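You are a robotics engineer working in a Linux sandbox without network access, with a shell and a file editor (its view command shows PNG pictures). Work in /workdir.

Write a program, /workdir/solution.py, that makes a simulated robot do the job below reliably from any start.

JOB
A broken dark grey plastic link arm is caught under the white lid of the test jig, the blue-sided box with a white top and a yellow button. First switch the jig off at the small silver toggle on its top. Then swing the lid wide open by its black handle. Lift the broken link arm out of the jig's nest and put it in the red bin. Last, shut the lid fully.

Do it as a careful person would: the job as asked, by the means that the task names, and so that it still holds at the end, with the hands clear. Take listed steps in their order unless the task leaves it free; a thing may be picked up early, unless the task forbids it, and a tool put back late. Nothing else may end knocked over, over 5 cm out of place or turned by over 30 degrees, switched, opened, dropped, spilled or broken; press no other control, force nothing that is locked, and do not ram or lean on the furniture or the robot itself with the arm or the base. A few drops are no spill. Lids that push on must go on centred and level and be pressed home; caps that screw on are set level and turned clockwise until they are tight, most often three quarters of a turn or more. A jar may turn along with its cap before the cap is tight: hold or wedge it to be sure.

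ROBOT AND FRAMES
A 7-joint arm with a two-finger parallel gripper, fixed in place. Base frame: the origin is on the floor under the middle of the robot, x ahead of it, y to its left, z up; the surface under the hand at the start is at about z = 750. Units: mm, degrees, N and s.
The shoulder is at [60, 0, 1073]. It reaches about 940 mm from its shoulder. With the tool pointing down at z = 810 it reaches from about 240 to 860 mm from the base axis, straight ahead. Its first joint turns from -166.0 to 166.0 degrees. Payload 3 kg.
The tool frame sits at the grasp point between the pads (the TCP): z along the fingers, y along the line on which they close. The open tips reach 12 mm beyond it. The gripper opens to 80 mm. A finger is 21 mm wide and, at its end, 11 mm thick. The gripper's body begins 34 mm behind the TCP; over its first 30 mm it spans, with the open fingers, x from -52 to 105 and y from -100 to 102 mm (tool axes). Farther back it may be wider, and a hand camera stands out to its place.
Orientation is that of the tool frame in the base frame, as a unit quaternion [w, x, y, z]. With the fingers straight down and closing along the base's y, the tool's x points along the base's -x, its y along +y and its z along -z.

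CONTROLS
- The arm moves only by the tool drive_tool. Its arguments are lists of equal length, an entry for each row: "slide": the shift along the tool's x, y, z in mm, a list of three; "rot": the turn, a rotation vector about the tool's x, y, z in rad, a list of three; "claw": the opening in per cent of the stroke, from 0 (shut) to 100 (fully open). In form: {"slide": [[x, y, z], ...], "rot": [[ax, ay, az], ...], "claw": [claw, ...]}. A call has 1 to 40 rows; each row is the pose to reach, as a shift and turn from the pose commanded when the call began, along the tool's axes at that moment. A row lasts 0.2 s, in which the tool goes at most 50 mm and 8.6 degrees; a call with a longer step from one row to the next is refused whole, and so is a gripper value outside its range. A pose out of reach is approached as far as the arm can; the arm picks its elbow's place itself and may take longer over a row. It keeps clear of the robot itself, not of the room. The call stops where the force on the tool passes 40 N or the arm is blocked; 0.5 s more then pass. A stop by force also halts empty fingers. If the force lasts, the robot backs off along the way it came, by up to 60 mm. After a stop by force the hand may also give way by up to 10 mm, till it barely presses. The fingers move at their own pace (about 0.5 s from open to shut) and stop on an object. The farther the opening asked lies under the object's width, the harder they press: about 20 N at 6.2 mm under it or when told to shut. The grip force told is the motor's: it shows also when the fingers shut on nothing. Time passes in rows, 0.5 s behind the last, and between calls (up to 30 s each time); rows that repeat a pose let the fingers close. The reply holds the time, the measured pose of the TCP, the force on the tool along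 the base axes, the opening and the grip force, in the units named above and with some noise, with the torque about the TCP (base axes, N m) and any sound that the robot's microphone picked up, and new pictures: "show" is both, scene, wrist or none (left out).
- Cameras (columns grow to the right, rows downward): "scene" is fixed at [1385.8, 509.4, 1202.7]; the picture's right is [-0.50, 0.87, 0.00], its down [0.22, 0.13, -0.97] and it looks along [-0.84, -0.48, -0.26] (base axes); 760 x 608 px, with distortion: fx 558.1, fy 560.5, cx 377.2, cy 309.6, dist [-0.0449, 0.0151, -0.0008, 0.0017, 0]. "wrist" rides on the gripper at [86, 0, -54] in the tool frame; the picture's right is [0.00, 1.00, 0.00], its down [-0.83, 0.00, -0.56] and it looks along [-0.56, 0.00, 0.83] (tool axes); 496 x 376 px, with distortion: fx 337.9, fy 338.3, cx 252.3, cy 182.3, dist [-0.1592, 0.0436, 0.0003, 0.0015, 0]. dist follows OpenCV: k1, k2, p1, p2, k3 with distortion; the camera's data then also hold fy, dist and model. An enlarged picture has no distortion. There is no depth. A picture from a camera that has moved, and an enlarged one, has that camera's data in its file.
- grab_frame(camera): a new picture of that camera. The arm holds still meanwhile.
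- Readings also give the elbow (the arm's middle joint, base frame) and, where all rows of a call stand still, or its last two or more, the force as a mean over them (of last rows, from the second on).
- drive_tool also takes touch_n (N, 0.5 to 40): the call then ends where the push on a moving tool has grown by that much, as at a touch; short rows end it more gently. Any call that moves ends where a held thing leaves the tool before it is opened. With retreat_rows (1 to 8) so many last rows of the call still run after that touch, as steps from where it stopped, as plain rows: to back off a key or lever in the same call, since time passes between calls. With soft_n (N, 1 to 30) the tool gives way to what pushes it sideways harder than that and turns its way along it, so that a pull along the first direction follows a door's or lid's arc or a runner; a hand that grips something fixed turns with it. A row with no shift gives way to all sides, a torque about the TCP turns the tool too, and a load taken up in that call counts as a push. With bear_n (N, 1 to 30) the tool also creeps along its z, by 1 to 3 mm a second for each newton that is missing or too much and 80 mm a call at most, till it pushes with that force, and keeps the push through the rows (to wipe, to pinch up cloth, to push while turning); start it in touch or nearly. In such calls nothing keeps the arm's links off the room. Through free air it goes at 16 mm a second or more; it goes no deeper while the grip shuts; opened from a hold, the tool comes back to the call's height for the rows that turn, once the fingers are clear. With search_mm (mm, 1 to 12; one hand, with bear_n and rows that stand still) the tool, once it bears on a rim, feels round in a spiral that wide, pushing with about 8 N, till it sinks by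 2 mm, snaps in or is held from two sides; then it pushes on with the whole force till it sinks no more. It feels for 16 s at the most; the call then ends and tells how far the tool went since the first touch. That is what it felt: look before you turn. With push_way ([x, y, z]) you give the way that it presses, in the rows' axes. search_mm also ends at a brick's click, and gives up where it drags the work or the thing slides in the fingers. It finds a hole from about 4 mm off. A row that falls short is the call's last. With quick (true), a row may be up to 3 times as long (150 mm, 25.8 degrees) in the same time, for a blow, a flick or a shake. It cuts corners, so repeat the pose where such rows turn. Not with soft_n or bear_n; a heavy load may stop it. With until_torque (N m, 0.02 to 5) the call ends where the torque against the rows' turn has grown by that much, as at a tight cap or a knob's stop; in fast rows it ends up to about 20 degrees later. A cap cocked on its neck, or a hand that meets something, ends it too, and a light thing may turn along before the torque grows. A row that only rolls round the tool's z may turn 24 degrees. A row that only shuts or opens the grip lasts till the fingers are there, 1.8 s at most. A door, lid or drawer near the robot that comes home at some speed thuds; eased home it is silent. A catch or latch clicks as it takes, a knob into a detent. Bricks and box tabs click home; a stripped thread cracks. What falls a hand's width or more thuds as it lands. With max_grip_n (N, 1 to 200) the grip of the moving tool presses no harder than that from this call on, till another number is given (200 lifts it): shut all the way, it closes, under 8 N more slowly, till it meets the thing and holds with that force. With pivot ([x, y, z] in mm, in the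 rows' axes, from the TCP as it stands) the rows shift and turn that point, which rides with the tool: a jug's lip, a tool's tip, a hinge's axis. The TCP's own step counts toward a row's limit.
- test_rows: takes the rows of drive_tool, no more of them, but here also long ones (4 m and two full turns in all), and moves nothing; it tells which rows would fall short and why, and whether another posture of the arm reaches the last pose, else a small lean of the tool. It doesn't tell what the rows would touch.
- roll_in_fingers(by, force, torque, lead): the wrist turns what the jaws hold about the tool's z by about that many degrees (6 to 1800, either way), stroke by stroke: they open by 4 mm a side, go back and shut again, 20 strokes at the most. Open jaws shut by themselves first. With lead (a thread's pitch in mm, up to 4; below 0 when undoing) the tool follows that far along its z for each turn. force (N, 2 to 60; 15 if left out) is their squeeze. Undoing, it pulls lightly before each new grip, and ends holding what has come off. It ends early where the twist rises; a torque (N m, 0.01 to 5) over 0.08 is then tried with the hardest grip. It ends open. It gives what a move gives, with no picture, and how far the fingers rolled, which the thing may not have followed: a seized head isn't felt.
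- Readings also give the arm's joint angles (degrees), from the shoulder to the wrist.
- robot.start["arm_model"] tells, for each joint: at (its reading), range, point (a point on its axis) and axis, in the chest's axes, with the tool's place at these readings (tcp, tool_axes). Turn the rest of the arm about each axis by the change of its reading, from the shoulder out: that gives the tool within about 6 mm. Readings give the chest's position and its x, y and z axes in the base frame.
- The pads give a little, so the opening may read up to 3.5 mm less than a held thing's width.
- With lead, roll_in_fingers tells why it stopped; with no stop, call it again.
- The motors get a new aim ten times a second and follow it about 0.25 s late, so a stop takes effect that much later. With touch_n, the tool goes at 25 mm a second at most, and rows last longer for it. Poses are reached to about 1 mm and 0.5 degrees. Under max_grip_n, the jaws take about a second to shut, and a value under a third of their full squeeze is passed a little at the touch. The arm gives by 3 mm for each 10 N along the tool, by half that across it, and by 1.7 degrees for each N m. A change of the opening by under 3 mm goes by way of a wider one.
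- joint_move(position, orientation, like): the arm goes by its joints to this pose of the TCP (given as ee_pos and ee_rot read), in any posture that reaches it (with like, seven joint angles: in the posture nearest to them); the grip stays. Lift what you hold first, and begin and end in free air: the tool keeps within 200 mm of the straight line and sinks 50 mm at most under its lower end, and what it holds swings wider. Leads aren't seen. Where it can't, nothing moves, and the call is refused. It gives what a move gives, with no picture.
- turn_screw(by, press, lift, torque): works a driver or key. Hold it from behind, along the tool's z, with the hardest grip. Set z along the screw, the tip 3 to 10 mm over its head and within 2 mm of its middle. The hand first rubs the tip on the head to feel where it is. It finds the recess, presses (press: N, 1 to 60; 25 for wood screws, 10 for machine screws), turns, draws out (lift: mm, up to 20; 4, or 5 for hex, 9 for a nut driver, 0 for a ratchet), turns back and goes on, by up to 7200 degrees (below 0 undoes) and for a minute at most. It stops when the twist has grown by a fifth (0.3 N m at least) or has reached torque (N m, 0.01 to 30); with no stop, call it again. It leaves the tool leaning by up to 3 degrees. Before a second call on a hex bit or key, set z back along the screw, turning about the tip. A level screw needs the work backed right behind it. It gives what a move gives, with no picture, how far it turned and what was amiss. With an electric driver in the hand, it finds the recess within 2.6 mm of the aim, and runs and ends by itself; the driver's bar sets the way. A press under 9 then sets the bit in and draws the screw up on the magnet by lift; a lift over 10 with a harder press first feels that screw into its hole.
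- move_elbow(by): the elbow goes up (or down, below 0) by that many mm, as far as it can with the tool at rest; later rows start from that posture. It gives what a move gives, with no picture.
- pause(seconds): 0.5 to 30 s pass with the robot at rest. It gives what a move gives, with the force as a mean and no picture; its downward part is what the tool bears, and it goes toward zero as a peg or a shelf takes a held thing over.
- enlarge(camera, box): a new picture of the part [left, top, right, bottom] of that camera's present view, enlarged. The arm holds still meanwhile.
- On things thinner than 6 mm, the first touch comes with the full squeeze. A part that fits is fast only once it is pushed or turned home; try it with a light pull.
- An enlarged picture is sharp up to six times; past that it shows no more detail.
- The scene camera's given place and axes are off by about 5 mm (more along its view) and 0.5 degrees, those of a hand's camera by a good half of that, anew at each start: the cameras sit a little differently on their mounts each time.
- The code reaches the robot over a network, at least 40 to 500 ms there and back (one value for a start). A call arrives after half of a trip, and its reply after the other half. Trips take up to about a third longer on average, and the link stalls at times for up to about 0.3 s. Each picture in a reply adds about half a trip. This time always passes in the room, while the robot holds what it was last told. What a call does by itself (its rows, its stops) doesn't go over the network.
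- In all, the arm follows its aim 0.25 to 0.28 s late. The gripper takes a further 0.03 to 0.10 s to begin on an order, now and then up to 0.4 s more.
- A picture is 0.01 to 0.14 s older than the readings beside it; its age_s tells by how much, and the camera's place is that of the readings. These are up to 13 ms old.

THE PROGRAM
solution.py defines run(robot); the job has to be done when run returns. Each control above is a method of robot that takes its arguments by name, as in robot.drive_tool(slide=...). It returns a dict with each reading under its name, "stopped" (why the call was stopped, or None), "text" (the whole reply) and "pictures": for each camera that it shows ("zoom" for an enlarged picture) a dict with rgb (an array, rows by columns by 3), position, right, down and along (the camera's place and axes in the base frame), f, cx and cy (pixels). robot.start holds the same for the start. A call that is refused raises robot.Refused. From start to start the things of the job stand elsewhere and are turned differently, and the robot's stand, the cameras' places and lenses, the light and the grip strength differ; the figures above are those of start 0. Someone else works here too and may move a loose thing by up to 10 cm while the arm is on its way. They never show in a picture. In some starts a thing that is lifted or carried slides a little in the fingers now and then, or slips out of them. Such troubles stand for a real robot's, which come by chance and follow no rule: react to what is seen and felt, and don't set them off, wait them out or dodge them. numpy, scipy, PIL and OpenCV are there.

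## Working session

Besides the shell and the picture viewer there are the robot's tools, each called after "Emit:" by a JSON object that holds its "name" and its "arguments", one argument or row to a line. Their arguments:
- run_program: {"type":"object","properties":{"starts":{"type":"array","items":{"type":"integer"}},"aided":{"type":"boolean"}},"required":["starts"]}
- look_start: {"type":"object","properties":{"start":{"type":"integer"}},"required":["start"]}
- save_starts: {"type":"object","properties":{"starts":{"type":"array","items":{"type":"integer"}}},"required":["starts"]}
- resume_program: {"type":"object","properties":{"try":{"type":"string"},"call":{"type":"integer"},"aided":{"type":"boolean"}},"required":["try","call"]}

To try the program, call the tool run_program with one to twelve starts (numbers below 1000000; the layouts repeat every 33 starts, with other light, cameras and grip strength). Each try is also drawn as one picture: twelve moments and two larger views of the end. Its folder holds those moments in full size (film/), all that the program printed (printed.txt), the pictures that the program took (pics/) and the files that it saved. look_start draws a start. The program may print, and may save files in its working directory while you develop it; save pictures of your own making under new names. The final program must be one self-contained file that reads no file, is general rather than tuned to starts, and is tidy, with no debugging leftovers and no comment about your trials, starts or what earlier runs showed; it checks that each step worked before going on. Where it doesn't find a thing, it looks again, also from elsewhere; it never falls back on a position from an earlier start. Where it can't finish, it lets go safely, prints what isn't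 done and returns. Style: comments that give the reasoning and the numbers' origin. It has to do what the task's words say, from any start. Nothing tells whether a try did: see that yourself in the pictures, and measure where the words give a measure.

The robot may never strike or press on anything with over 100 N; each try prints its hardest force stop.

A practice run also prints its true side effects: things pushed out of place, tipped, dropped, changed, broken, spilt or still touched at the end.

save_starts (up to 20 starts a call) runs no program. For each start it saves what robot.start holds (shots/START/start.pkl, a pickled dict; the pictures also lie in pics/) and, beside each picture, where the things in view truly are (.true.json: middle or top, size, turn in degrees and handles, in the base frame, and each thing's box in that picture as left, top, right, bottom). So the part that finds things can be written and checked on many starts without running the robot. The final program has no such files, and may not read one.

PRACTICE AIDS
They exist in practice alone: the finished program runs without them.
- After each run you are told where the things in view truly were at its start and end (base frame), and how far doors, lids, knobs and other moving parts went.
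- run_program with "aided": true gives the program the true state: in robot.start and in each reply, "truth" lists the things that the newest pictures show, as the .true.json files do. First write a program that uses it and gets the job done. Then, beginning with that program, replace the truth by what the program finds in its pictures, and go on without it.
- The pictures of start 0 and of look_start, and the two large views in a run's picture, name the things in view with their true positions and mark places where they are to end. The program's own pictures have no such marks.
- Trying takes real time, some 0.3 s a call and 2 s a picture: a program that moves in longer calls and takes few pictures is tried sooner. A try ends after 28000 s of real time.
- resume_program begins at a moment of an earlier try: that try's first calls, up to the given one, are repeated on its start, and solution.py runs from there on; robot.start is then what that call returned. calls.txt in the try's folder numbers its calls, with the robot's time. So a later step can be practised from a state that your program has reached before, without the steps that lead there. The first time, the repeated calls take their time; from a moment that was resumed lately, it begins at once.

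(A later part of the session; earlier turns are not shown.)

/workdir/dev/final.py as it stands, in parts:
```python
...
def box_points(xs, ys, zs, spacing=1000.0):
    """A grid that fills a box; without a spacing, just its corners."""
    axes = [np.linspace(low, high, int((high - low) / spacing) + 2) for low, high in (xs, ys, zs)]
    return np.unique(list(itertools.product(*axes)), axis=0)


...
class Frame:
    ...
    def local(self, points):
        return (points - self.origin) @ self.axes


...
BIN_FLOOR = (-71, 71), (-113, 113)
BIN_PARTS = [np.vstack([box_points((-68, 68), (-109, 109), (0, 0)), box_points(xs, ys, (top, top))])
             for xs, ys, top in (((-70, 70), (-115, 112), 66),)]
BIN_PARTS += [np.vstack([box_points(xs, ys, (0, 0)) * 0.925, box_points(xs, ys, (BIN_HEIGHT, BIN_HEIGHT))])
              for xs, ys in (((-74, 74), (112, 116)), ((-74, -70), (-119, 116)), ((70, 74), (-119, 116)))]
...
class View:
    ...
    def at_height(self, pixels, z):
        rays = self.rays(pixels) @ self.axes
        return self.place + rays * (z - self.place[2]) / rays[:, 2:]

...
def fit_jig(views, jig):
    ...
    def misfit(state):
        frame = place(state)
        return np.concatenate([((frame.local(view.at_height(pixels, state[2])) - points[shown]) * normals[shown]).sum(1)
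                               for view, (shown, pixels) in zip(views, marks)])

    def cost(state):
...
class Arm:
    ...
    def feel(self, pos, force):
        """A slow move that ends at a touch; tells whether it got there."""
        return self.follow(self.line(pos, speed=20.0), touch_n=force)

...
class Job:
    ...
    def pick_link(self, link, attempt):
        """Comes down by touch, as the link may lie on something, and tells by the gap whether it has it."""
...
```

```bash
cd /workdir && cat -n dev/final.py | sed -n 330,640p
```

```text
   330	    score = np.nan_to_num(score)
   331	    return angles[score.argmax()] if score.max() > 0.5 else None  # log contrast; about 1 on the lid
   332	
   333	
   334	def beyond_bin(view, bin_, rays):
   335	    """How many pixels outside the bin's outline these rays pass."""
   336	    distances = []
   337	    for part in BIN_PARTS:
   338	        local = (bin_(part) - view.place) @ view.axes.T
   339	        corners = local[:, :2] / np.maximum(local[:, 2:], 10.0)
   340	        hull = corners[cv2.convexHull(corners.astype(np.float32), returnPoints=False)[:, 0]]
   341	        normals = (np.roll(hull, -1, 0) - hull)[:, ::-1] * [1, -1]
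   342	        normals /= np.linalg.norm(normals, axis=1, keepdims=True)
   343	        distances.append((rays[:, :2] @ normals.T - (hull * normals).sum(1)).max(1))
   344	    return np.min(distances, 0) * view.focus[0]
   345	
   346	
   347	def spot_bin(view, guess=None):
   348	    """Fits the bin's outline to each large red patch, from all sides or from a guess of its place."""
   349	    mask = cv2.morphologyEx(view.red * view.clear, cv2.MORPH_CLOSE, np.ones((5, 5), np.uint8))
   350	    free = cv2.erode(view.clear, np.ones((9, 9), np.uint8), borderValue=0)  # off the border and fingers
   351	    probes = np.argwhere(view.clear[::6, ::6])[:, ::-1] * 6
   352	    best, found = 0.85, None  # overlap of outline and patch
   353	
   354	    def place(state):
   355	        return Frame([state[0], state[1], BENCH_Z], state[2])
   356	
   357	    for contour in cv2.findContours(mask, cv2.RETR_EXTERNAL, cv2.CHAIN_APPROX_NONE)[0]:
   358	        rim = contour[::4, 0]
   359	        rim = rim[free[rim[:, 1], rim[:, 0]] > 0]
   360	        if cv2.contourArea(contour) < 2500 or len(rim) < 30:
   361	            continue
   362	        rays = view.rays(rim)
   363	        patch = cv2.drawContours(np.zeros_like(mask), [contour], 0, 1, -1)[probes[:, 1], probes[:, 0]] > 0
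   364	        x, y, _ = view.at_height(probes[patch], BENCH_Z + BIN_HEIGHT / 2).mean(0)
   365	        # What a near picture leaves open, such as a shift along two long walls, stays as guessed.
   366	        seeds = [[*guess.origin[:2], guess.yaw]] if guess else [[x, y, yaw] for yaw in range(0, 360, 45)]
   367	        for seed in seeds:
   368	            fit = optimize.least_squares(
   369	                lambda state: np.r_[beyond_bin(view, place(state), rays), (state - seed) * (0.5 if guess else 0.0)],
   370	                seed, loss="soft_l1", f_scale=2.0, max_nfev=25, xtol=1e-4)
   371	            covered = beyond_bin(view, place(fit.x), view.rays(probes)) < 0
   372	            overlap = (covered & patch).sum() / (covered | patch).sum()
   373	            if overlap > best:
   374	                best, found = overlap, place(fit.x)
   375	    return found
   376	
   377	
   378	def link_likeness(view, white):
   379	    """How well each pixel matches the link's bluish grey: once for a dim, once for a bright picture."""
   380	    rgb = (view.rgb + 4) / (white / white[1])
   381	    tint = np.log(rgb[..., [0, 2]] / rgb[..., 1:2]) - [-0.04, 0.08]  # its red and blue against green
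   382	    grey = np.exp(-0.5 * ((tint / [0.15, 0.12]) ** 2).sum(2)) * np.clip(rgb[..., 1] / 20 - 1, 0, 1)
   383	    return [grey * np.clip((1.15 - rgb[..., 1] / limit) / 0.3, 0, 1) for limit in (95, 160)]
   384	
   385	
   386	def link_scores(view, likeness, grid, step):
   387	    """For each grid point: likeness of a link-sized bar there, less that of its flanks and ends."""
   388	    def mean(seen, length, width, along=0.0, across=0.0):
   389	        size = [2 * int(side / step / 2) + 1 for side in (length, width)]
   390	        return np.roll(ndimage.uniform_filter(seen, size), (round(along / step), round(across / step)), (0, 1))
   391	
   392	    scores = []
   393	    for image in likeness:
   394	        seen = np.nan_to_num(view.sample(image, grid))
   395	        flanks = np.maximum(mean(seen, 94, 6, 0, 13), mean(seen, 94, 6, 0, -13))
   396	        scores.append(mean(seen, 94, 15) - flanks - 0.15 * (mean(seen, 6, 15, 52) + mean(seen, 6, 15, -52)))
   397	    return np.max(scores, 0)
   398	
   399	
   400	def spot_link(view, white, centre, radius, earlier=()):
   401	    """The link's place on the level of centre, or None. What earlier views show too is another link."""
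   402	    likeness = {v: link_likeness(v, white) for v in (view, *earlier)}
   403	    link = Frame(centre, 0.0)
   404	    for reach, step, turns, others in ((radius, 2.5, range(-90, 90, 6), earlier), (6, 1.0, range(-5, 6), ())):
   405	        span = np.arange(-reach - 56, reach + 56.1, step)
   406	        cells = np.stack(np.meshgrid(span, span, 0.0, indexing="ij"), -1)[:, :, 0]
   407	        near = np.linalg.norm(cells, axis=2) <= reach
   408	        best, frames, link = 0.4, [Frame(link.origin, link.yaw + by) for by in turns], None  # a link gives 0.7
   409	        for frame in frames:
   410	            grid = frame(cells)
   411	            score = link_scores(view, likeness[view], grid, step) * near
   412	            for old in others if score.max() > best else ():
   413	                score *= ndimage.maximum_filter(link_scores(old, likeness[old], grid, step), 7) < 0.3
   414	            if score.max() > best:
   415	                best, link = score.max(), Frame(grid.reshape(-1, 3)[score.argmax()], frame.yaw)
   416	        if link is None:
   417	            break
   418	    return link
   419	
   420	
   421	# ---------------------------------------------------------------- moving
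   422	
   423	class Arm:
   424	    """Moves in the base frame. Rows count from the commanded pose, which is not told, so it is kept here."""
   425	
   426	    def __init__(self, robot):
   427	        self.robot, self.reply, self.claw = robot, robot.start, 100.0
   428	        self.pos, self.rot = self.measured()
   429	
   430	    def measured(self):
   431	        w, x, y, z = self.reply["ee_rot"]
   432	        return np.array(self.reply["ee_pos"], float), Rotation.from_quat([x, y, z, w]).as_matrix()
   433	
   434	    @property
   435	    def gap(self):
   436	        return self.reply["finger_gap"]
   437	
   438	    def follow(self, poses, opening=None, **guards):
   439	        """Goes through the poses, one to a row; tells whether it got to the end."""
   440	        if opening is not None:
   441	            self.claw = opening / 0.8
   442	        for first in range(0, len(poses), 40):
   443	            part = poses[first:first + 40]
   444	            self.reply = self.robot.drive_tool(
   445	                slide=[(self.rot.T @ (p - self.pos)).tolist() for p, _ in part],
   446	                rot=[Rotation.from_matrix(self.rot.T @ r).as_rotvec().tolist() for _, r in part],
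   447	                claw=[self.claw] * len(part), **guards)
   448	            pos, rot = self.measured()
   449	            cut = self.reply["stopped"] or ("out of reach" in self.reply["text"] and np.linalg.norm(pos - part[-1][0]) > 5)
   450	            self.pos, self.rot = nearest_on([(self.pos, self.rot)] + part, pos, rot) if cut else part[-1]
   451	            # A loaded arm gives way; a free one stands where it is told, to 1 mm and 0.5 degrees.
   452	            if np.linalg.norm(self.reply["wrist_force"]) < 3.0:
   453	                if np.linalg.norm(pos - self.pos) > 2.5:
   454	                    self.pos = pos
   455	                if angle_between(rot, self.rot) > 1.0:
   456	                    self.rot = rot
   457	            if cut:
   458	                return False
   459	        return True
   460	
   461	    def line(self, pos, rot=None, speed=150.0):
   462	        """A straight way that starts and ends softly; at its fastest, 45 mm or 7.5 degrees a row."""
   463	        rot = self.rot if rot is None else rot
   464	        (yaw0, tilt0), (yaw1, tilt1) = yaw_and_tilt(self.pos, self.rot), yaw_and_tilt(pos, rot)
   465	        swing = abs(yaw1 - yaw0) + np.degrees(np.linalg.norm(tilt1 - tilt0))
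   466	        count = int(max(np.linalg.norm(pos - self.pos) / (0.2 * speed), swing / 5.0)) + 1
   467	        t = np.arange(1, count + 1) / count
   468	        return [(self.pos + s * (pos - self.pos),
   469	                 Rotation.from_rotvec(tilt0 + s * (tilt1 - tilt0)).as_matrix() @ attitude(yaw0 + s * (yaw1 - yaw0)))
   470	                for s in t * t * (3 - 2 * t)]
   471	
   472	    def move(self, pos, rot=None, speed=150.0, opening=None):
   473	        """A move through free air, with a last row to settle in."""
   474	        way = self.line(pos, rot, speed)
   475	        if not self.follow(way + way[-1:], opening):
   476	            raise Unfinished("a move was cut short: " + (self.reply["stopped"] or "out of reach"))
   477	
   478	    def feel(self, pos, force):
   479	        """A slow move that ends at a touch; tells whether it got there."""
   480	        return self.follow(self.line(pos, speed=20.0), touch_n=force)
   481	
   482	    def fingers(self, opening, **guards):
   483	        self.follow([(self.pos, self.rot)] * 2, opening, **guards)
   484	
   485	    def withdraw(self, distance):
   486	        self.follow(self.line(self.pos - distance * self.rot[:, 2], speed=50.0))
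   487	
   488	    def rise(self, z, opening=None):
   489	        self.move(np.array([*self.pos[:2], max(z, self.pos[2])]), speed=100.0, opening=opening)
   490	
   491	    def raise_elbow(self):
   492	        """The elbow drifts sideways on long ways, toward the joints' limits and the bench."""
   493	        self.reply = self.robot.move_elbow(by=150)
   494	
   495	
   496	def nearest_on(way, pos, rot):
   497	    """The pose on a way of poses that is nearest to this one: a stopped call's aim lies there."""
   498	    fine = [(p0 + share * (p1 - p0), r0 @ turn(Rotation.from_matrix(r0.T @ r1).as_rotvec(degrees=True), share))
   499	            for (p0, r0), (p1, r1) in zip(way, way[1:]) for share in np.linspace(0, 1, 25)]
   500	    return min(fine, key=lambda pose: np.linalg.norm(pose[0] - pos) + 100 * np.linalg.norm(pose[1] - rot))
   501	
   502	
   503	# ---------------------------------------------------------------- the job
   504	
   505	SIDEWAYS = attitude(90)  # in the jig's frame: fingers close along its x, camera over the controls
   506	CLEAR_Z = 985.0  # a TCP this high takes the link over the bins, and the hand over the open lid
   507	
   508	
   509	class Job:
   510	    def __init__(self, robot):
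   511	        self.robot, self.arm = robot, Arm(robot)
   512	        self.mount = np.zeros(6)
   513	        self.jig = self.bin = self.white = None
   514	        self.earlier = []  # views of the bench from before the link was taken out
   515	        self.lid = 0.0  # its angle, as last seen or felt
   516	        self.held = None  # the link's corners in tool axes, while it is in the fingers
   517	        self.misses = 0  # grasps that failed; each one is followed by another way to take the link
   518	
   519	    # ---- looking
   520	
   521	    def look(self, *pose):
   522	        if pose:
   523	            self.arm.move(*pose, opening=80 if self.held is None else None)
   524	        return View(self.robot.grab_frame(camera="wrist")["pictures"]["wrist"], self.arm.gap, self.mount)
   525	
   526	    def look_at_jig(self, point, rot, distance):
   527	        return self.look(*view_pose(self.jig(point), self.jig.axes @ rot, distance))
   528	
   529	    def look_down(self, target, distance):
   530	        """Looks from straight above or nearly so (the camera squints by 34 degrees), turning least."""
   531	        now = yaw_and_tilt(self.arm.pos, self.arm.rot)[0]
   532	        yaws = sorted(bearing(target) + np.array([0, 80, 160]), key=lambda yaw: abs(yaw - now))
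   533	        for lean, yaw in itertools.product((34, 42, 25, 50), yaws):
   534	            pose = view_pose(target, attitude(yaw, lean, yaw + 180), distance)
   535	            if 260 < wrist_distance(*pose) < REACH - 10:
   536	                return self.look(*pose)
   537	        return None
   538	
   539	    def survey(self):
   540	        """Sweeps the bench for the jig and the bin; if need be again, wider and from elsewhere."""
   541	        sweep = [(azimuth, 420, 5) for azimuth in (-42, -5, 30)]
   542	        sweep += [(azimuth, 340, -10) for azimuth in (65, 100, 65, 30, -5, -42, -78, -110)]
   543	        for azimuth, radius, lean in sweep:
   544	            view = self.look(around(azimuth, radius, 1150), attitude(azimuth, lean, azimuth))
   545	            self.earlier.append(view)
   546	            self.jig = self.jig or spot_jig(view)
   547	            if len(self.earlier) >= 3:
   548	                self.bin = self.bin or self.confirm_bin()
   549	                if self.jig and self.bin:
   550	                    return self.measure_jig()
   551	        raise Unfinished("the red bin was not found" if self.jig else "the jig was not found")
   552	
   553	    def confirm_bin(self):
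   554	        """A bin at a picture's edge is placed badly, so it is looked at again in the middle of one."""
   555	        rough = spot_bin(self.earlier[-1]) or spot_bin(self.earlier[-2])
   556	        if rough is None:
   557	            return None
   558	        outward = bearing(rough.origin)
   559	        self.earlier.append(self.look(*view_pose(rough([0, 0, 60]), attitude(outward, 5, outward), 400)))
   560	        return spot_bin(self.earlier[-1])
   561	
   562	    def measure_jig(self):
   563	        middle = [-82, -35, 0]
   564	        self.travel(self.jig.origin)
   565	        for distance in (290, 340, 260):
   566	            views = [self.look_at_jig(middle, attitude(yaw, lean, yaw + 180), distance)
   567	                     for yaw, lean in ((-40, 12), (25, 12), (90, 20))]
   568	            fitted = fit_jig(views, spot_jig(views[1]) or self.jig)
   569	            if fitted:
   570	                self.jig, self.mount = fitted
   571	                self.white = top_colour(views[-1], self.jig)
   572	                for view in self.earlier:
   573	                    view.remount(self.mount)
   574	                self.lid = lid_angle(views[1], self.jig, upright=False) or 0.0
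   575	                return
   576	        raise Unfinished("the jig could not be measured")
   577	
   578	    def travel(self, goal):
   579	        """Goes most of the way toward a thing, high up and inside the tall things at the back."""
   580	        azimuth = (bearing(self.arm.pos) + 2 * bearing(goal)) / 3
   581	        yaw = np.clip(yaw_and_tilt(self.arm.pos, self.arm.rot)[0], azimuth, azimuth + 120)
   582	        self.arm.move(around(azimuth, 480, 1060), attitude(yaw))
   583	        self.arm.raise_elbow()
   584	
   585	    def look_at_lid(self):
   586	        """Measures the lid: a low one from the front, an upright one from above."""
   587	        for upright, distance in itertools.chain.from_iterable(
   588	                ((self.lid > 60, d), (self.lid <= 60, d)) for d in (250, 300)):
   589	            if upright:
   590	                view = self.look_at_jig([-40, 20, 60], turn(X, -25) @ SIDEWAYS, distance)
   591	            else:
   592	                view = self.look_at_jig([-82, -35, 0], DOWN, distance + 40)
   593	            angle = lid_angle(view, self.jig, upright)
   594	            if angle is not None:
   595	                self.lid = angle
   596	                return view
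   597	        raise Unfinished("the lid's handle was not found")
   598	
   599	    # ---- the toggle
   600	
   601	    def switch_off(self):
   602	        """Pushes the toggle's tip from ON to OFF with the shut fingers, till the display is dark."""
   603	        arm = self.arm
   604	        # Leant so that the fingers' sloping side stays off the lever, and the palm off button and lid.
   605	        rot = self.jig.axes @ turn(X, -7) @ turn(Y, -17) @ SIDEWAYS
   606	
   607	        def at(x, z):
   608	            return self.jig([TOGGLE[0] + x, TOGGLE[1] - 2, z])
   609	
   610	        for force in (6, 9, 12):
   611	            arm.move(at(38, 75), rot, opening=0)
   612	            if arm.feel(at(38, 27), 5):
   613	                # The tip rises as the lever comes upright. It then snaps over and is followed to its stop.
   614	                way = zip((34, 30, 26, 23, 20, 17, 14, 11), (27, 27, 27, 28, 29, 29.5, 30, 30))
   615	                if arm.follow([(at(x, z), rot) for x, z in way], touch_n=15):
   616	                    arm.follow([(at(x, 29.5), rot) for x in range(10, -2, -1)], touch_n=force)
   617	                arm.move(arm.pos + self.jig.axes @ [8, 0, 4])
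   618	            arm.rise(self.jig.origin[2] + 110)
   619	            if display_is_dark(self.look_at_jig([-82, -35, 0], turn(X, -20) @ SIDEWAYS, 290), self.jig):
   620	                return
   621	        raise Unfinished("the display is still lit")
   622	
   623	    # ---- the lid
   624	
   625	    def handle_pose(self, angle, wide, lean, shallow=0.0):
   626	        """The hand on the handle. The round bar rolls between the pads, so the hand stays near upright:
   627	        it tips only so far as to stand along the open lid, and leans along the bar to gain reach."""
   628	        share = angle / wide
   629	        rot = self.jig.axes @ turn(Y, (wide - 88) * share) @ turn(X, -20 - (lean - 20) * share) @ SIDEWAYS
   630	        # The bar lies 7 mm behind the fingertips, which keeps these off the lid.
   631	        return self.jig(HINGE + turn(Y, angle) @ (HANDLE + 5 * Y)) - (5 + shallow) * rot[:, 2], rot
   632	
   633	    def widest(self):
   634	        """The widest lid angle in reach, 2 degrees short of the stop at best, and the lean it takes."""
   635	        for wide, lean in ((103, 25), (103, 30), (103, 35), (101, 37), (99, 39), (97, 40), (95, 40), (92, 40)):
   636	            if wrist_distance(*self.handle_pose(wide, wide, lean)) < REACH:
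   637	                return wide, lean
   638	        raise Unfinished("the open lid would be out of reach")
   639	
   640	    def grip_handle(self):
```

```bash
cd /workdir && cat -n dev/final.py | sed -n 640,1000p; cat dev/build.sh dev/log.py dev/wrap.py; ls runs dev
```

```text
   640	    def grip_handle(self):
   641	        """Takes the handle lightly; returns how much shallower than meant, or None if it missed."""
   642	        arm = self.arm
   643	        pos, rot = self.handle_pose(self.lid, *self.widest())
   644	        arm.move(pos - 45 * rot[:, 2], rot, opening=20)
   645	        deep = arm.feel(pos, 4)
   646	        arm.fingers(0, max_grip_n=10)
   647	        if not deep and arm.gap > 5:
   648	            # An open finger meets an upright lid's edge. Now centred on the bar, it can pass nearly shut.
   649	            arm.fingers(11.5)
   650	            arm.feel(pos + 0.7 * (rot @ Y) * np.sign((rot @ Y) @ self.jig.axes[:, 0]), 4)
   651	            arm.fingers(0)
   652	        if 5 < arm.gap < 12:
   653	            return float(np.clip((pos - arm.pos) @ rot[:, 2], 0, 8))
   654	        arm.fingers(20)
   655	        arm.withdraw(50)
   656	        return None
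   657	
   658	    def swing(self, goal, shallow, step, force):
   659	        """Leads the gripped handle along its arc, up to the goal or to a push of this force."""
   660	        angles = np.linspace(self.lid, goal, int(abs(goal - self.lid) / step) + 2)[1:]
   661	        done = self.arm.follow([self.handle_pose(a, *self.widest(), shallow) for a in angles], touch_n=force)
   662	        pos, rot = self.arm.measured()
   663	        x, _, z = self.jig.local(pos + (5 + shallow) * rot[:, 2]) - HINGE
   664	        self.lid = heading([-x, z]) - heading([-HANDLE[0], HANDLE[2]])
   665	        return done
   666	
   667	    def release_handle(self):
   668	        self.arm.fingers(11.5 if self.lid > 60 else 22)  # opened wider, a finger would push an upright lid
   669	        self.arm.withdraw(50)
   670	
   671	    def open_lid(self):
   672	        for _ in range(4):
   673	            shallow = self.grip_handle()
   674	            if shallow is not None:
   675	                self.swing(self.widest()[0], shallow, step=2.5, force=20)
   676	                self.release_handle()
   677	            self.look_at_lid()
   678	            if self.lid > 88:
   679	                return
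   680	        raise Unfinished(f"the lid stands at {self.lid:.0f} degrees")
   681	
   682	    def shut_lid(self):
   683	        self.travel(self.jig.origin)
   684	        self.look_at_lid()
   685	        for _ in range(4):
   686	            shallow = self.grip_handle()
   687	            if shallow is not None:
   688	                if self.lid < 5 or self.swing(4, shallow, step=2.5, force=20):
   689	                    # Eased home and aimed past shut, so that the stop ends the move. Friction may end it early.
   690	                    for _ in range(3):
   691	                        if self.swing(-5, shallow, step=0.5, force=6) or self.lid < 1:
   692	                            break
   693	                self.release_handle()
   694	            view = self.look_at_lid()
   695	            if self.lid < 1.5:
   696	                if not display_is_dark(view, self.jig):
   697	                    raise Unfinished("the display is lit again")
   698	                return
   699	        raise Unfinished(f"the lid stands at {self.lid:.0f} degrees")
   700	
   701	    # ---- the link
   702	
   703	    def bin_link(self):
   704	        # Pictures see the link's outline about 11 mm above what it lies on.
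   705	        nest = self.jig([-77, 0, 11])
   706	        link = spot_link(self.look(), self.white, nest, 70) or self.search_link(nest)
   707	        for attempt in range(8):
   708	            if link is None:
   709	                raise Unfinished("the link was not found")
   710	            if within(self.bin.local(link.origin), BIN_FLOOR):
   711	                return
   712	            try:
   713	                if self.pick_link(link, attempt):
   714	                    self.carry_link()
   715	                    self.lay_link_in_bin()
   716	                    link = spot_link(self.look(), self.white, self.bin([0, 0, 14]), 130, self.earlier)
   717	                    link = link or self.search_link(self.bin.origin)
   718	                else:
   719	                    link = self.search_link(link.origin)
   720	            except Slipped:
   721	                self.held = None
   722	                link = self.search_link(self.arm.pos)
   723	        if link is None or not within(self.bin.local(link.origin), BIN_FLOOR):
   724	            raise Unfinished("the link could not be brought to the bin")
   725	
   726	    def search_link(self, near):
   727	        """Looks for the link at a place, then round it, and measures it from straight above."""
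   728	        self.arm.rise(CLEAR_Z, opening=80)
   729	        spots = [(0, 0), (0, -200), (150, 0), (0, 200), (-150, 0)]
   730	        for x, y in spots:
   731	            target = np.array([near[0] + x, near[1] + y, BENCH_Z + 11])
   732	            view = self.look_down(target, 390)
   733	            for level in (BENCH_Z + 11, PLATE_Z + 11) if view else ():
   734	                link = spot_link(view, self.white, np.array([*target[:2], level]), 260, self.earlier)
   735	                if link:
   736	                    on_jig = within(self.jig.local(link.origin), PLATE)
   737	                    centre = np.array([*link.origin[:2], (self.jig.origin[2] if on_jig else BENCH_Z) + 11])
   738	                    close = self.look_down(centre, 310)
   739	                    link = close and spot_link(close, self.white, centre, 50)
   740	                    if link:
   741	                        return link
   742	        return None
   743	
   744	    def grasps(self, link):
   745	        """Ways to take the link across its width that keep the hand off the jig's controls."""
   746	        yaw = (link.yaw - bearing(link.origin) + 90) % 180 - 90 + bearing(link.origin)
   747	        # Out of the nest it is taken at its near end with leaning fingers, so that it will hang down
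   748	        # into the bin. Elsewhere that lean would bring the camera down on the bench.
   749	        nested = within(self.jig.local(link.origin), NEST) and abs((yaw - self.jig.yaw + 180) % 360 - 180) < 20
   750	        found = []
   751	        for offset, lean in ((31, 30), (20, 20), (0, 0)) if nested else ((28, 15), (-25, 0), (0, 0), (25, 0)):
   752	            rot = attitude(yaw, lean, yaw)
   753	            tip = 12 * np.cos(np.radians(lean)) + 10.5 * np.sin(np.radians(lean))  # its lowest corner
   754	            pos = link.origin + turn(Z, yaw) @ [-offset, 0, tip + 2 - 11]
   755	            hand = self.jig.local(pos + HAND @ rot.T)
   756	            if not any(((np.linalg.norm((hand - top)[:, :2], axis=1) < 20) & (hand[:, 2] < top[2] + 4)).any()
   757	                       for top in (BUTTON, TOGGLE)) and 170 < wrist_distance(pos, rot) < REACH:
   758	                found.append((pos, rot))
   759	        return found
   760	
   761	    def pick_link(self, link, attempt):
   762	        """Comes down by touch, as the link may lie on something, and tells by the gap whether it has it."""
   763	        arm, grasps = self.arm, self.grasps(link)
   764	        if not grasps:
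   765	            raise Unfinished("the link lies where the hand cannot take it")
   766	        pos, rot = grasps[self.misses % len(grasps)]
   767	        arm.move(np.array([*pos[:2], 940.0]), rot, opening=40)
   768	        if not arm.feel(pos, 4):
   769	            arm.move(arm.pos + 1.5 * Z)
   770	        if arm.pos[2] < pos[2] + 40:
   771	            arm.fingers(0, max_grip_n=200)
   772	            if 12 < arm.gap < 22:  # 16 or 19 mm, less what the pads give
   773	                self.held = (link(LINK - 3 * Z) - pos) @ rot
   774	                return True
   775	            arm.fingers(40)
   776	        self.misses += 1
   777	        return False
   778	
   779	    def holding(self, action, *args, **more):
   780	        """Runs a move with the link in the fingers, and notices if it is gone."""
   781	        try:
   782	            return action(*args, **more)
   783	        finally:
   784	            if self.arm.gap < 10:
   785	                raise Slipped
   786	
   787	    def carry_link(self):
   788	        """Carries the link along the free front of the bench, where it could be picked up again, and
   789	        no higher than it must to pass the 103 mm tray. Past the tray the hand turns for the bin."""
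   790	        arm, goal = self.arm, bearing(self.bin.origin)
   791	        self.holding(arm.move, arm.pos + 60 * Z, speed=60.0)
   792	        if within(self.jig.local(arm.pos), PLATE):
   793	            self.holding(arm.move, self.jig([-285, 0, 135]), self.jig.axes @ DOWN)
   794	        else:
   795	            self.holding(arm.rise, 920.0)
   796	        side = np.sign(goal - bearing(self.jig.origin))
   797	        if side * (goal - bearing(arm.pos)) > 35:
   798	            self.holding(arm.move, around(goal - 25 * side, 325, 920), DOWN)
   799	        radius = max(350.0, np.linalg.norm((arm.pos - SHOULDER)[:2])) if abs(goal - bearing(arm.pos)) < 15 else 350.0
   800	        self.holding(arm.move, around(goal, radius, CLEAR_Z), attitude(goal + 150))
   801	
   802	    def lay_link_in_bin(self):
   803	        arm = self.arm
   804	        for _ in range(5):
   805	            pos, rot = release_pose(self.bin, self.held)
   806	            self.holding(arm.move, np.array([*pos[:2], CLEAR_Z]), rot)
   807	            seen = spot_bin(self.look(), self.bin)  # it may have been moved meanwhile
   808	            if seen and np.linalg.norm(seen.origin - self.bin.origin) < 15:
   809	                self.bin = seen
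   810	                pos, rot = release_pose(self.bin, self.held)
   811	                lowest = np.vstack([self.held, HAND]) @ rot[2]
   812	                over = np.array([*pos[:2], BENCH_Z + BIN_HEIGHT + 20 - lowest.min()])
   813	                self.holding(arm.move, over, rot)
   814	                # A link that has slid in the fingers meets the floor a little early; more is the rim.
   815	                if self.holding(arm.feel, pos, 4) or arm.pos[2] < pos[2] + 30:
   816	                    arm.fingers(40)
   817	                    self.held = None
   818	                    arm.rise(CLEAR_Z)
   819	                    arm.fingers(80)
   820	                    return
   821	                self.holding(arm.rise, CLEAR_Z)
   822	            view = self.holding(self.look_down, self.bin([0, 0, 60]), 380)
   823	            self.bin = (view and spot_bin(view)) or self.bin
   824	        raise Unfinished("the link could not be lowered into the bin")
   825	
   826	    # ---- giving up
   827	
   828	    def let_go(self):
   829	        """Sets down what is held on the free front of the bench, opens, and draws the hand clear."""
   830	        arm = self.arm
   831	        if self.held is not None and arm.gap > 10:
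   832	            arm.rise(CLEAR_Z)
   833	            arm.move(around(bearing(arm.pos), 325, CLEAR_Z), attitude(bearing(arm.pos)))
   834	            arm.feel(np.array([*arm.pos[:2], BENCH_Z + 14]), 4)
   835	        arm.fingers(min(arm.gap + 4, 80))
   836	        arm.withdraw(50)
   837	        arm.rise(CLEAR_Z, opening=80)
   838	
   839	
   840	def run(robot):
   841	    job = Job(robot)
   842	    steps = [("find the jig and the red bin", job.survey), ("switch the jig off", job.switch_off),
   843	             ("open the lid", job.open_lid), ("put the link in the red bin", job.bin_link),
   844	             ("shut the lid", job.shut_lid)]
   845	    for index, (_, step) in enumerate(steps):
   846	        try:
   847	            step()
   848	        except Exception as trouble:  # whatever it is, the hand must not be left on anything
   849	            print(f"Stopped: {trouble}. Not done: {', '.join(name for name, _ in steps[index:])}.")
   850	            try:
   851	                job.let_go()
   852	            except (Unfinished, robot.Refused) as further:
   853	                print(f"The hand could not be drawn clear: {further}.")
   854	            return
   855	    print("Done: the jig is off, the link is in the red bin and the lid is shut.")
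cd /workdir; cat dev/final.py dev/log.py dev/wrap.py $1 > solution.py; python3 -m py_compile solution.py && rm -rf __pycache__
import pickle
KEYS=('clock','ee_','wrist_','finger_gap','grip_force','joint','elbow','chest','mean force','stopped in')
class Logged:
    """development wrapper: logs calls, pictures and (when aided) the truth"""
    def __init__(s,r): s.r=r; s.start=r.start; s.Refused=r.Refused; s.pics=[]; s.out=open('calls_log.txt','w'); s.tag=''; s.truth={}; s.gap=80
    def __getattr__(s,name):
        def call(**kw):
            L=getattr(s.r,name)(**kw)
            if 'finger_gap' in L: s.gap=L['finger_gap']
            if 'ee_pos' in L and name not in('grab_frame','enlarge','test_rows'):
                extra={k:v for k,v in kw.items() if k not in('slide','rot','claw')}
                print(L['clock'],s.tag,len(kw.get('slide',[])),extra or '',L['ee_pos'],'F',L['wrist_force'],'gap',L['finger_gap'],L['grip_force'],'j',[round(j) for j in L['joint angles']],(L['stopped'] or '')[:110],[l for l in L['text'].split('\n') if not l.startswith(KEYS)] or '',file=s.out,flush=True)
            if name=='test_rows': print('  test',L['text'][:160],file=s.out,flush=True)
            for c,p in L.get('pictures',{}).items():
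                s.pics.append(dict(tag=s.tag,cam=c,pic=p,truth=L.get('truth'),ee_pos=L.get('ee_pos'),ee_rot=L.get('ee_rot'),gap=s.gap))
                print('  picture',len(s.pics)-1,s.tag,c,[(t['name'][-6:],t.get('now',t['centre']),t.get('yaw',''),t.get('tilt','')) for t in L.get('truth') or [] if t['name'] in('tester lid','pad tester switch','broken link arm','reject bin')],file=s.out,flush=True)
            for t in L.get('truth') or []: s.truth[t['name']]=t
            return L
        return call
    def save(s): pickle.dump(dict(start=s.start,pics=s.pics),open('log.pkl','wb'))


# ---- development wrapper
import traceback
_run=run
def _trace(cls,names):
    for n in names:
        def make(f,n):
            def g(self,*a,**k):
                r=self.robot; old=r.tag; r.tag=n
                try:
                    out=f(self,*a,**k)
                    if n not in('look_down',): print('  #',n,'->',_fmt(out),'lid',round(self.lid,1),'jig',_fmt(self.jig),'bin',_fmt(self.bin),file=r.out,flush=True)
                    return out
                except Exception as e:
                    if not isinstance(e,(Unfinished,Slipped)): traceback.print_exc()
                    print('  # raise',n,repr(e),file=r.out,flush=True)
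                    if n in('carry_link','lay_link_in_bin'): print('raise',n,repr(e),self.arm.pos.round(),self.arm.reply['clock'])
                    raise
                finally: r.tag=old
            return g
        setattr(cls,n,make(getattr(cls,n),n))
def _fmt(o):
    return (o.origin.round(1).tolist(),round(float(o.yaw),1)) if isinstance(o,Frame) else '' if isinstance(o,View) else o
_trace(Job,'survey confirm_bin measure_jig look_at_lid switch_off grip_handle swing open_lid shut_lid bin_link search_link pick_link carry_link lay_link_in_bin let_go'.split())
def run(robot):
    r=Logged(robot)
    try: _run(r)
    finally: r.save()
dev:
base.py
binplan.py
build.sh
data.py
e1.py
e2.py
e3.py
e4.py
e5.py
e6.py
final.py
geo.py
list.py
log.py
m_s0.jpg
m_s1.jpg
m_s2.jpg
m_w0.jpg
m_w1.jpg
m_w2.jpg
mont.py
motion.py
t.jpg
t_all.py
t_bin.py
t_bin2.py
t_jig.py
t_jig2.py
t_jig3.py
t_lid.py
t_lid2.py
t_link.py
vis.py
vision.py
wrap.py

runs:
003_start1
004_start1
005_start1
006_start1
007_start0
007_start2
008_start0
008_start12
008_start3
008_start4
008_start5
008_start8
009_start3
010_start0
010_start12
010_start2
```

```bash
cd /workdir && cp dev/final.py dev/final_v1.py && python3 - <<'EOF'
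import re
p='dev/final.py'; s=open(p).read()
def rep(a,b,n=1):
    global s
    assert s.count(a)==n,(a,s.count(a))
    s=s.replace(a,b)
rep('''BIN_PARTS = [np.vstack([box_points((-68, 68), (-109, 109), (0, 0)), box_points(xs, ys, (top, top))])
             for xs, ys, top in (((-70, 70), (-115, 112), 66),)]
''','''BIN_PARTS = [np.vstack([box_points((-68, 68), (-109, 109), (0, 0)), box_points((-70, 70), (-115, 112), (66, 66))])]
''')
rep('''        return np.concatenate([((frame.local(view.at_height(pixels, state[2])) - points[shown]) * normals[shown]).sum(1)
                               for view, (shown, pixels) in zip(views, marks)])
''','''        offsets = [(frame.local(view.at_height(pixels, state[2])) - points[shown]) * normals[shown]
                   for view, (shown, pixels) in zip(views, marks)]
        return np.vstack(offsets).sum(1)
''')
rep('''            cut = self.reply["stopped"] or ("out of reach" in self.reply["text"] and np.linalg.norm(pos - part[-1][0]) > 5)
''','''            short = "out of reach" in self.reply["text"] and np.linalg.norm(pos - part[-1][0]) > 5
            cut = self.reply["stopped"] or short
''')
rep('''        for upright, distance in itertools.chain.from_iterable(
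                ((self.lid > 60, d), (self.lid <= 60, d)) for d in (250, 300)):
''','''        expected = self.lid > 60
        for distance, upright in itertools.product((250, 300), (expected, not expected)):
''')
rep('''            arm.feel(pos + 0.7 * (rot @ Y) * np.sign((rot @ Y) @ self.jig.axes[:, 0]), 4)
''','''            arm.feel(pos + 0.7 * self.jig.axes[:, 0], 4)
''')
rep('for attempt in range(8):','for _ in range(8):')
rep('self.pick_link(link, attempt)','self.pick_link(link)')
rep('def pick_link(self, link, attempt):','def pick_link(self, link):')
open(p,'w').write(s)
EOF
awk 'length>120{print FILENAME": "FNR": "length}' dev/final.py; sh dev/build.sh; cat dev/data.py; cat dev/mont.py; ls runs/010_start0
```

```text
import pickle,glob,numpy as np,cv2,sys
sys.path.insert(0,'/workdir/dev')
def runs(pat='runs/00[78]_*'):
    for d in sorted(glob.glob(pat)):
        try: yield d,pickle.load(open(d+'/log.pkl','rb'))
        except FileNotFoundError: pass
def truth(p,name):
    for t in p['truth'] or []:
        if t['name']==name: return t
def gap(p):
    return p['gap'] if p['gap'] is not None else 18 if p['tag'] in('held','mid','bin1') else 80
import cv2,numpy as np,glob,sys
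def mont(fs,out='dev/t.jpg',cols=3,w=620):
    L=[]
    for f in fs:
        im=cv2.imread(f) if isinstance(f,str) else f
        im=cv2.resize(im,(w,int(w*.78)),interpolation=cv2.INTER_AREA if im.shape[1]>w else cv2.INTER_CUBIC)
        if isinstance(f,str): cv2.putText(im,f.split('/')[1][:14]+' '+f.split('/')[-1],(4,16),0,.5,(0,255,255),1)
        L.append(im)
    while len(L)%cols: L.append(L[0]*0)
    cv2.imwrite(out,np.vstack([np.hstack(L[i:i+cols]) for i in range(0,len(L),cols)]))
if __name__=='__main__':
    mont(sys.argv[3:],cols=int(sys.argv[1]),w=int(sys.argv[2]))
calls.txt
calls_log.txt
film
film.png
log.pkl
pics
printed.txt
solution.py
```

Emit:
{"name": "run_program", "arguments": {
  "starts": [6,7,9,10,11,13],
  "aided": true
}}

```text
start 6: the program ran to its end; ended at 165 s after 64 calls; force stops 0; side effects: none; picture: runs/011_start6/film.png
truly, at the start (base frame, mm): pad tester switch middle [594.0, -578.0, 799.0], turned to 22.0 degrees (shut -22.0, open 22.0); tester lid middle [610.0, -475.0, 814.0], turned to 11.8 degrees (shut 0.0, open 105.0); broken link arm middle [593.0, -470.0, 793.0], turned 0.0 degrees; reject bin middle [804.0, 359.0, 812.0], turned 175.0 degrees; empty pulp tray middle [565.0, -230.0, 801.0], turned -88.0 degrees
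truly, at the end (base frame, mm): pad tester switch middle [582.0, -578.0, 799.0], turned to -22.0 degrees (shut -22.0, open 22.0); tester lid middle [608.0, -475.0, 801.0], turned to -0.0 degrees (shut 0.0, open 105.0); broken link arm middle [809.0, 388.0, 762.0], turned 171.0 degrees; reject bin middle [804.0, 359.0, 813.0], turned 175.0 degrees; test button middle [530.0, -578.0, 794.0], slid to -0.0 (shut 0.0, open 4.0); wide cable end middle [607.0, -684.0, 754.0], turned 141.0 degrees; small cable end middle [644.0, -700.0, 753.0], turned 131.0 degrees; wide cable end middle [675.0, -687.0, 754.0], turned 125.0 degrees; empty pulp tray middle [565.0, -230.0, 801.0], turned -88.0 degrees; loose lead end middle [655.0, -736.0, 754.0]; speed dial middle [828.0, -485.0, 825.0], turned to 0.0 degrees (shut -120.0, open 120.0); small cable end middle [707.0, -705.0, 753.0], turned 115.0 degrees; wide cable end middle [740.0, -671.0, 754.0], turned 111.0 degrees; direction switch middle [834.0, -542.0, 824.0], turned to 22.0 degrees (shut -22.0, open 22.0); loose lead end middle [674.0, -743.0, 754.0]; stop button middle [825.0, -428.0, 819.0], slid to -0.0 (shut 0.0, open 4.0)
truly, parts that move: pad tester switch turns from -22 (shut) to 22 (open) degrees: 22 at the start, -22 to 22 on the way, -22 at the end; tester lid turns from 0 (shut) to 105 (open) degrees: 11.8 at the start, -0 to 103.9 on the way, -0 at the end; check scale tare button slides from 0 (shut) to 2 (open) mm: -0 at the start, -0 to -0 on the way, -0 at the end; swivel collar turns from -90 (shut) to 90 (open) degrees: -0 at the start, -0 to -0 on the way, -0 at the end; test button slides from 0 (shut) to 4 (open) mm: -0 at the start, -0 to -0 on the way, -0 at the end; speed dial turns from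 -120 (shut) to 120 (open) degrees: 0 at the start, 0 to 0 on the way, 0 at the end; stop button slides from 0 (shut) to 4 (open) mm: -0 at the start, -0 to -0 on the way, -0 at the end; direction switch turns from -22 (shut) to 22 (open) degrees: 22 at the start, 22 to 22 on the way, 22 at the end
Done: the jig is off, the link is in the red bin and the lid is shut.

start 7: the program ran to its end; ended at 179 s after 66 calls; force stops 0; side effects: none; picture: runs/011_start7/film.png
truly, at the start (base frame, mm): pad tester switch middle [594.0, -578.0, 799.0], turned to 22.0 degrees (shut -22.0, open 22.0); tester lid middle [610.0, -475.0, 814.0], turned to 11.8 degrees (shut 0.0, open 105.0); broken link arm middle [593.0, -470.0, 793.0], turned 0.0 degrees; reject bin middle [790.0, 391.0, 812.0], turned 172.0 degrees; check scale tare button middle [499.0, -30.0, 769.0], slid to -0.0 (shut 0.0, open 2.0); check scale middle [585.0, 25.0, 759.0], turned -90.0 degrees; empty pulp tray middle [565.0, -230.0, 801.0], turned -88.0 degrees; lot card block middle [545.0, 198.0, 756.0], turned 0.0 degrees
truly, at the end (base frame, mm): pad tester switch middle [582.0, -578.0, 799.0], turned to -22.0 degrees (shut -22.0, open 22.0); tester lid middle [608.0, -475.0, 801.0], turned to -0.0 degrees (shut 0.0, open 105.0); reject bin middle [790.0, 391.0, 813.0], turned 172.0 degrees; test button middle [530.0, -578.0, 794.0], slid to -0.0 (shut 0.0, open 4.0); wide cable end middle [607.0, -684.0, 754.0], turned 141.0 degrees; small cable end middle [644.0, -700.0, 753.0], turned 131.0 degrees; wide cable end middle [675.0, -687.0, 754.0], turned 125.0 degrees; empty pulp tray middle [565.0, -230.0, 801.0], turned -88.0 degrees; loose lead end middle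 [654.0, -736.0, 754.0]; speed dial middle [828.0, -485.0, 825.0], turned to 0.0 degrees (shut -120.0, open 120.0); small cable end middle [707.0, -705.0, 753.0], turned 115.0 degrees; wide cable end middle [740.0, -671.0, 754.0], turned 111.0 degrees; loose lead end middle [674.0, -744.0, 754.0]; direction switch middle [834.0, -542.0, 824.0], turned to 22.0 degrees (shut -22.0, open 22.0); stop button middle [825.0, -428.0, 819.0], slid to -0.0 (shut 0.0, open 4.0); emergency stop knob middle [845.0, -608.0, 840.0], slid to 0.0 (shut 0.0, open 8.0)
truly, parts that move: pad tester switch turns from -22 (shut) to 22 (open) degrees: 22 at the start, -22 to 22 on the way, -22 at the end; tester lid turns from 0 (shut) to 105 (open) degrees: 11.8 at the start, -0 to 102.4 on the way, -0 at the end; check scale tare button slides from 0 (shut) to 2 (open) mm: -0 at the start, -0 to -0 on the way, -0 at the end; swivel collar turns from -90 (shut) to 90 (open) degrees: -0 at the start, -0 to -0 on the way, -0 at the end; lead tester switch turns from -22 (shut) to 22 (open) degrees: -22 at the start, -22 to -22 on the way, -22 at the end; test button slides from 0 (shut) to 4 (open) mm: -0 at the start, -0 to -0 on the way, -0 at the end; speed dial turns from -120 (shut) to 120 (open) degrees: 0 at the start, 0 to 0 on the way, 0 at the end; stop button slides from 0 (shut) to 4 (open) mm: -0 at the start, -0 to -0 on the way, -0 at the end
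Done: the jig is off, the link is in the red bin and the lid is shut.

start 9: the program ran to its end; ended at 168 s after 65 calls; force stops 0; side effects: none; picture: runs/011_start9/film.png
truly, at the start (base frame, mm): pad tester switch middle [594.0, -578.0, 799.0], turned to 22.0 degrees (shut -22.0, open 22.0); tester lid middle [610.0, -475.0, 814.0], turned to 11.8 degrees (shut 0.0, open 105.0); broken link arm middle [593.0, -470.0, 793.0], turned 0.0 degrees; reject bin middle [832.0, 349.0, 812.0], turned -149.0 degrees; empty pulp tray middle [565.0, -230.0, 801.0], turned -88.0 degrees
truly, at the end (base frame, mm): pad tester switch middle [582.0, -578.0, 799.0], turned to -22.0 degrees (shut -22.0, open 22.0); tester lid middle [608.0, -475.0, 801.0], turned to -0.0 degrees (shut 0.0, open 105.0); broken link arm middle [858.0, 324.0, 763.0], turned -102.0 degrees; reject bin middle [832.0, 349.0, 813.0], turned -149.0 degrees; test button middle [530.0, -578.0, 794.0], slid to -0.0 (shut 0.0, open 4.0); wide cable end middle [607.0, -684.0, 754.0], turned 141.0 degrees; small cable end middle [644.0, -700.0, 753.0], turned 131.0 degrees; wide cable end middle [675.0, -687.0, 754.0], turned 125.0 degrees; empty pulp tray middle [565.0, -230.0, 801.0], turned -88.0 degrees; loose lead end middle [655.0, -736.0, 754.0]; speed dial middle [828.0, -485.0, 825.0], turned to 0.0 degrees (shut -120.0, open 120.0); small cable end middle [707.0, -705.0, 753.0], turned 115.0 degrees; wide cable end middle [740.0, -671.0, 754.0], turned 111.0 degrees; direction switch middle [834.0, -542.0, 824.0], turned to 22.0 degrees (shut -22.0, open 22.0); loose lead end middle [674.0, -743.0, 754.0]; stop button middle [825.0, -428.0, 819.0], slid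 to -0.0 (shut 0.0, open 4.0)
truly, parts that move: pad tester switch turns from -22 (shut) to 22 (open) degrees: 22 at the start, -22 to 22 on the way, -22 at the end; tester lid turns from 0 (shut) to 105 (open) degrees: 11.8 at the start, -0 to 104.6 on the way, -0 at the end; check scale tare button slides from 0 (shut) to 2 (open) mm: -0 at the start, -0 to -0 on the way, -0 at the end; swivel collar turns from -90 (shut) to 90 (open) degrees: -0 at the start, -0 to -0 on the way, -0 at the end; lead tester switch turns from -22 (shut) to 22 (open) degrees: -22 at the start, -22 to -22 on the way, -22 at the end; test button slides from 0 (shut) to 4 (open) mm: -0 at the start, -0 to -0 on the way, -0 at the end; speed dial turns from -120 (shut) to 120 (open) degrees: 0 at the start, 0 to 0 on the way, 0 at the end; stop button slides from 0 (shut) to 4 (open) mm: -0 at the start, -0 to -0 on the way, -0 at the end
Done: the jig is off, the link is in the red bin and the lid is shut.

start 10: the program ran to its end; ended at 166 s after 64 calls; force stops 0; side effects: none; picture: runs/011_start10/film.png
truly, at the start (base frame, mm): pad tester switch middle [594.0, -628.0, 799.0], turned to 22.0 degrees (shut -22.0, open 22.0); tester lid middle [610.0, -525.0, 814.0], turned to 11.8 degrees (shut 0.0, open 105.0); broken link arm middle [593.0, -520.0, 793.0], turned 0.0 degrees; reject bin middle [787.0, 328.0, 812.0], turned -179.0 degrees; empty pulp tray middle [565.0, -280.0, 801.0], turned -88.0 degrees; check scale tare button middle [499.0, -80.0, 769.0], slid to -0.0 (shut 0.0, open 2.0)
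truly, at the end (base frame, mm): pad tester switch middle [582.0, -628.0, 799.0], turned to -22.0 degrees (shut -22.0, open 22.0); tester lid middle [608.0, -525.0, 801.0], turned to -0.0 degrees (shut 0.0, open 105.0); broken link arm middle [797.0, 356.0, 762.0], turned 136.0 degrees; reject bin middle [786.0, 328.0, 813.0], turned -180.0 degrees; test button middle [530.0, -628.0, 794.0], slid to -0.0 (shut 0.0, open 4.0); wide cable end middle [607.0, -734.0, 754.0], turned 141.0 degrees; small cable end middle [644.0, -750.0, 753.0], turned 131.0 degrees; wide cable end middle [675.0, -737.0, 754.0], turned 125.0 degrees; empty pulp tray middle [565.0, -280.0, 801.0], turned -88.0 degrees; loose lead end middle [655.0, -786.0, 754.0]; speed dial middle [828.0, -535.0, 825.0], turned to 0.0 degrees (shut -120.0, open 120.0); small cable end middle [707.0, -755.0, 753.0], turned 115.0 degrees; wide cable end middle [740.0, -721.0, 754.0], turned 111.0 degrees; direction switch middle [834.0, -592.0, 824.0], turned to 22.0 degrees (shut -22.0, open 22.0); loose lead end middle [674.0, -793.0, 754.0]; stop button middle [825.0, -478.0, 819.0], slid to -0.0 (shut 0.0, open 4.0)
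truly, parts that move: pad tester switch turns from -22 (shut) to 22 (open) degrees: 22 at the start, -22 to 22 on the way, -22 at the end; tester lid turns from 0 (shut) to 105 (open) degrees: 11.8 at the start, 0 to 100.8 on the way, -0 at the end; check scale tare button slides from 0 (shut) to 2 (open) mm: -0 at the start, -0 to -0 on the way, -0 at the end; swivel collar turns from -90 (shut) to 90 (open) degrees: -0 at the start, -0 to -0 on the way, -0 at the end; test button slides from 0 (shut) to 4 (open) mm: -0 at the start, -0 to -0 on the way, -0 at the end; speed dial turns from -120 (shut) to 120 (open) degrees: 0 at the start, 0 to 0 on the way, 0 at the end; stop button slides from 0 (shut) to 4 (open) mm: -0 at the start, -0 to -0 on the way, -0 at the end; direction switch turns from -22 (shut) to 22 (open) degrees: 22 at the start, 22 to 22 on the way, 22 at the end
Done: the jig is off, the link is in the red bin and the lid is shut.

start 11: the program ran to its end; ended at 169 s after 64 calls; force stops 0; side effects: none; picture: runs/011_start11/film.png
truly, at the start (base frame, mm): pad tester switch middle [594.0, -578.0, 799.0], turned to 22.0 degrees (shut -22.0, open 22.0); tester lid middle [610.0, -475.0, 814.0], turned to 11.8 degrees (shut 0.0, open 105.0); broken link arm middle [593.0, -470.0, 793.0], turned 0.0 degrees; reject bin middle [805.0, 365.0, 812.0], turned -3.0 degrees
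truly, at the end (base frame, mm): pad tester switch middle [582.0, -578.0, 799.0], turned to -22.0 degrees (shut -22.0, open 22.0); tester lid middle [608.0, -475.0, 801.0], turned to -0.0 degrees (shut 0.0, open 105.0); reject bin middle [805.0, 365.0, 813.0], turned -3.0 degrees; test button middle [530.0, -578.0, 794.0], slid to -0.0 (shut 0.0, open 4.0); wide cable end middle [607.0, -684.0, 754.0], turned 141.0 degrees; small cable end middle [644.0, -700.0, 753.0], turned 131.0 degrees; empty pulp tray middle [565.0, -230.0, 801.0], turned -88.0 degrees; wide cable end middle [675.0, -687.0, 754.0], turned 125.0 degrees; loose lead end middle [655.0, -736.0, 754.0]; speed dial middle [828.0, -485.0, 825.0], turned to 0.0 degrees (shut -120.0, open 120.0); small cable end middle [707.0, -705.0, 753.0], turned 115.0 degrees; wide cable end middle [740.0, -671.0, 754.0], turned 111.0 degrees; direction switch middle [834.0, -542.0, 824.0], turned to 22.0 degrees (shut -22.0, open 22.0); loose lead end middle [674.0, -743.0, 754.0]; stop button middle [825.0, -428.0, 819.0], slid to -0.0 (shut 0.0, open 4.0); start button middle [825.0, -382.0, 819.0], slid to -0.0 (shut 0.0, open 4.0)
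truly, parts that move: pad tester switch turns from -22 (shut) to 22 (open) degrees: 22 at the start, -22 to 22 on the way, -22 at the end; tester lid turns from 0 (shut) to 105 (open) degrees: 11.8 at the start, -0 to 103.1 on the way, -0 at the end; check scale tare button slides from 0 (shut) to 2 (open) mm: -0 at the start, -0 to -0 on the way, -0 at the end; swivel collar turns from -90 (shut) to 90 (open) degrees: -0 at the start, -0 to -0 on the way, -0 at the end; lead tester switch turns from -22 (shut) to 22 (open) degrees: -22 at the start, -22 to -22 on the way, -22 at the end; test button slides from 0 (shut) to 4 (open) mm: -0 at the start, -0 to -0 on the way, -0 at the end; speed dial turns from -120 (shut) to 120 (open) degrees: 0 at the start, 0 to 0 on the way, 0 at the end; stop button slides from 0 (shut) to 4 (open) mm: -0 at the start, -0 to -0 on the way, -0 at the end
Done: the jig is off, the link is in the red bin and the lid is shut.

start 13: the program ran to its end; ended at 165 s after 64 calls; force stops 0; side effects: none; picture: runs/011_start13/film.png
truly, at the start (base frame, mm): pad tester switch middle [594.0, -578.0, 799.0], turned to 22.0 degrees (shut -22.0, open 22.0); tester lid middle [610.0, -475.0, 814.0], turned to 11.8 degrees (shut 0.0, open 105.0); broken link arm middle [593.0, -470.0, 793.0], turned 0.0 degrees; reject bin middle [814.0, 357.0, 812.0], turned 14.0 degrees; empty pulp tray middle [565.0, -230.0, 801.0], turned -88.0 degrees
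truly, at the end (base frame, mm): pad tester switch middle [582.0, -578.0, 799.0], turned to -22.0 degrees (shut -22.0, open 22.0); tester lid middle [608.0, -475.0, 801.0], turned to -0.0 degrees (shut 0.0, open 105.0); reject bin middle [813.0, 357.0, 813.0], turned 15.0 degrees; test button middle [530.0, -578.0, 794.0], slid to -0.0 (shut 0.0, open 4.0); wide cable end middle [607.0, -684.0, 754.0], turned 141.0 degrees; small cable end middle [644.0, -700.0, 753.0], turned 131.0 degrees; empty pulp tray middle [565.0, -230.0, 801.0], turned -88.0 degrees; wide cable end middle [675.0, -687.0, 754.0], turned 125.0 degrees; loose lead end middle [655.0, -736.0, 754.0]; speed dial middle [828.0, -485.0, 825.0], turned to 0.0 degrees (shut -120.0, open 120.0); small cable end middle [707.0, -705.0, 753.0], turned 115.0 degrees; wide cable end middle [740.0, -671.0, 754.0], turned 111.0 degrees; direction switch middle [834.0, -542.0, 824.0], turned to 22.0 degrees (shut -22.0, open 22.0); loose lead end middle [674.0, -743.0, 754.0]; stop button middle [825.0, -428.0, 819.0], slid to -0.0 (shut 0.0, open 4.0); start button middle [825.0, -382.0, 819.0], slid to -0.0 (shut 0.0, open 4.0)
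truly, parts that move: pad tester switch turns from -22 (shut) to 22 (open) degrees: 22 at the start, -22 to 22 on the way, -22 at the end; tester lid turns from 0 (shut) to 105 (open) degrees: 11.8 at the start, -0 to 102.4 on the way, -0 at the end; check scale tare button slides from 0 (shut) to 2 (open) mm: -0 at the start, -0 to -0 on the way, -0 at the end; swivel collar turns from -90 (shut) to 90 (open) degrees: -0 at the start, -0 to -0 on the way, -0 at the end; lead tester switch turns from -22 (shut) to 22 (open) degrees: -22 at the start, -22 to -22 on the way, -22 at the end; speed dial turns from -120 (shut) to 120 (open) degrees: 0 at the start, 0 to 0 on the way, 0 at the end; stop button slides from 0 (shut) to 4 (open) mm: -0 at the start, -0 to -0 on the way, -0 at the end; direction switch turns from -22 (shut) to 22 (open) degrees: 22 at the start, 22 to 22 on the way, 22 at the end
Done: the jig is off, the link is in the red bin and the lid is shut.
```

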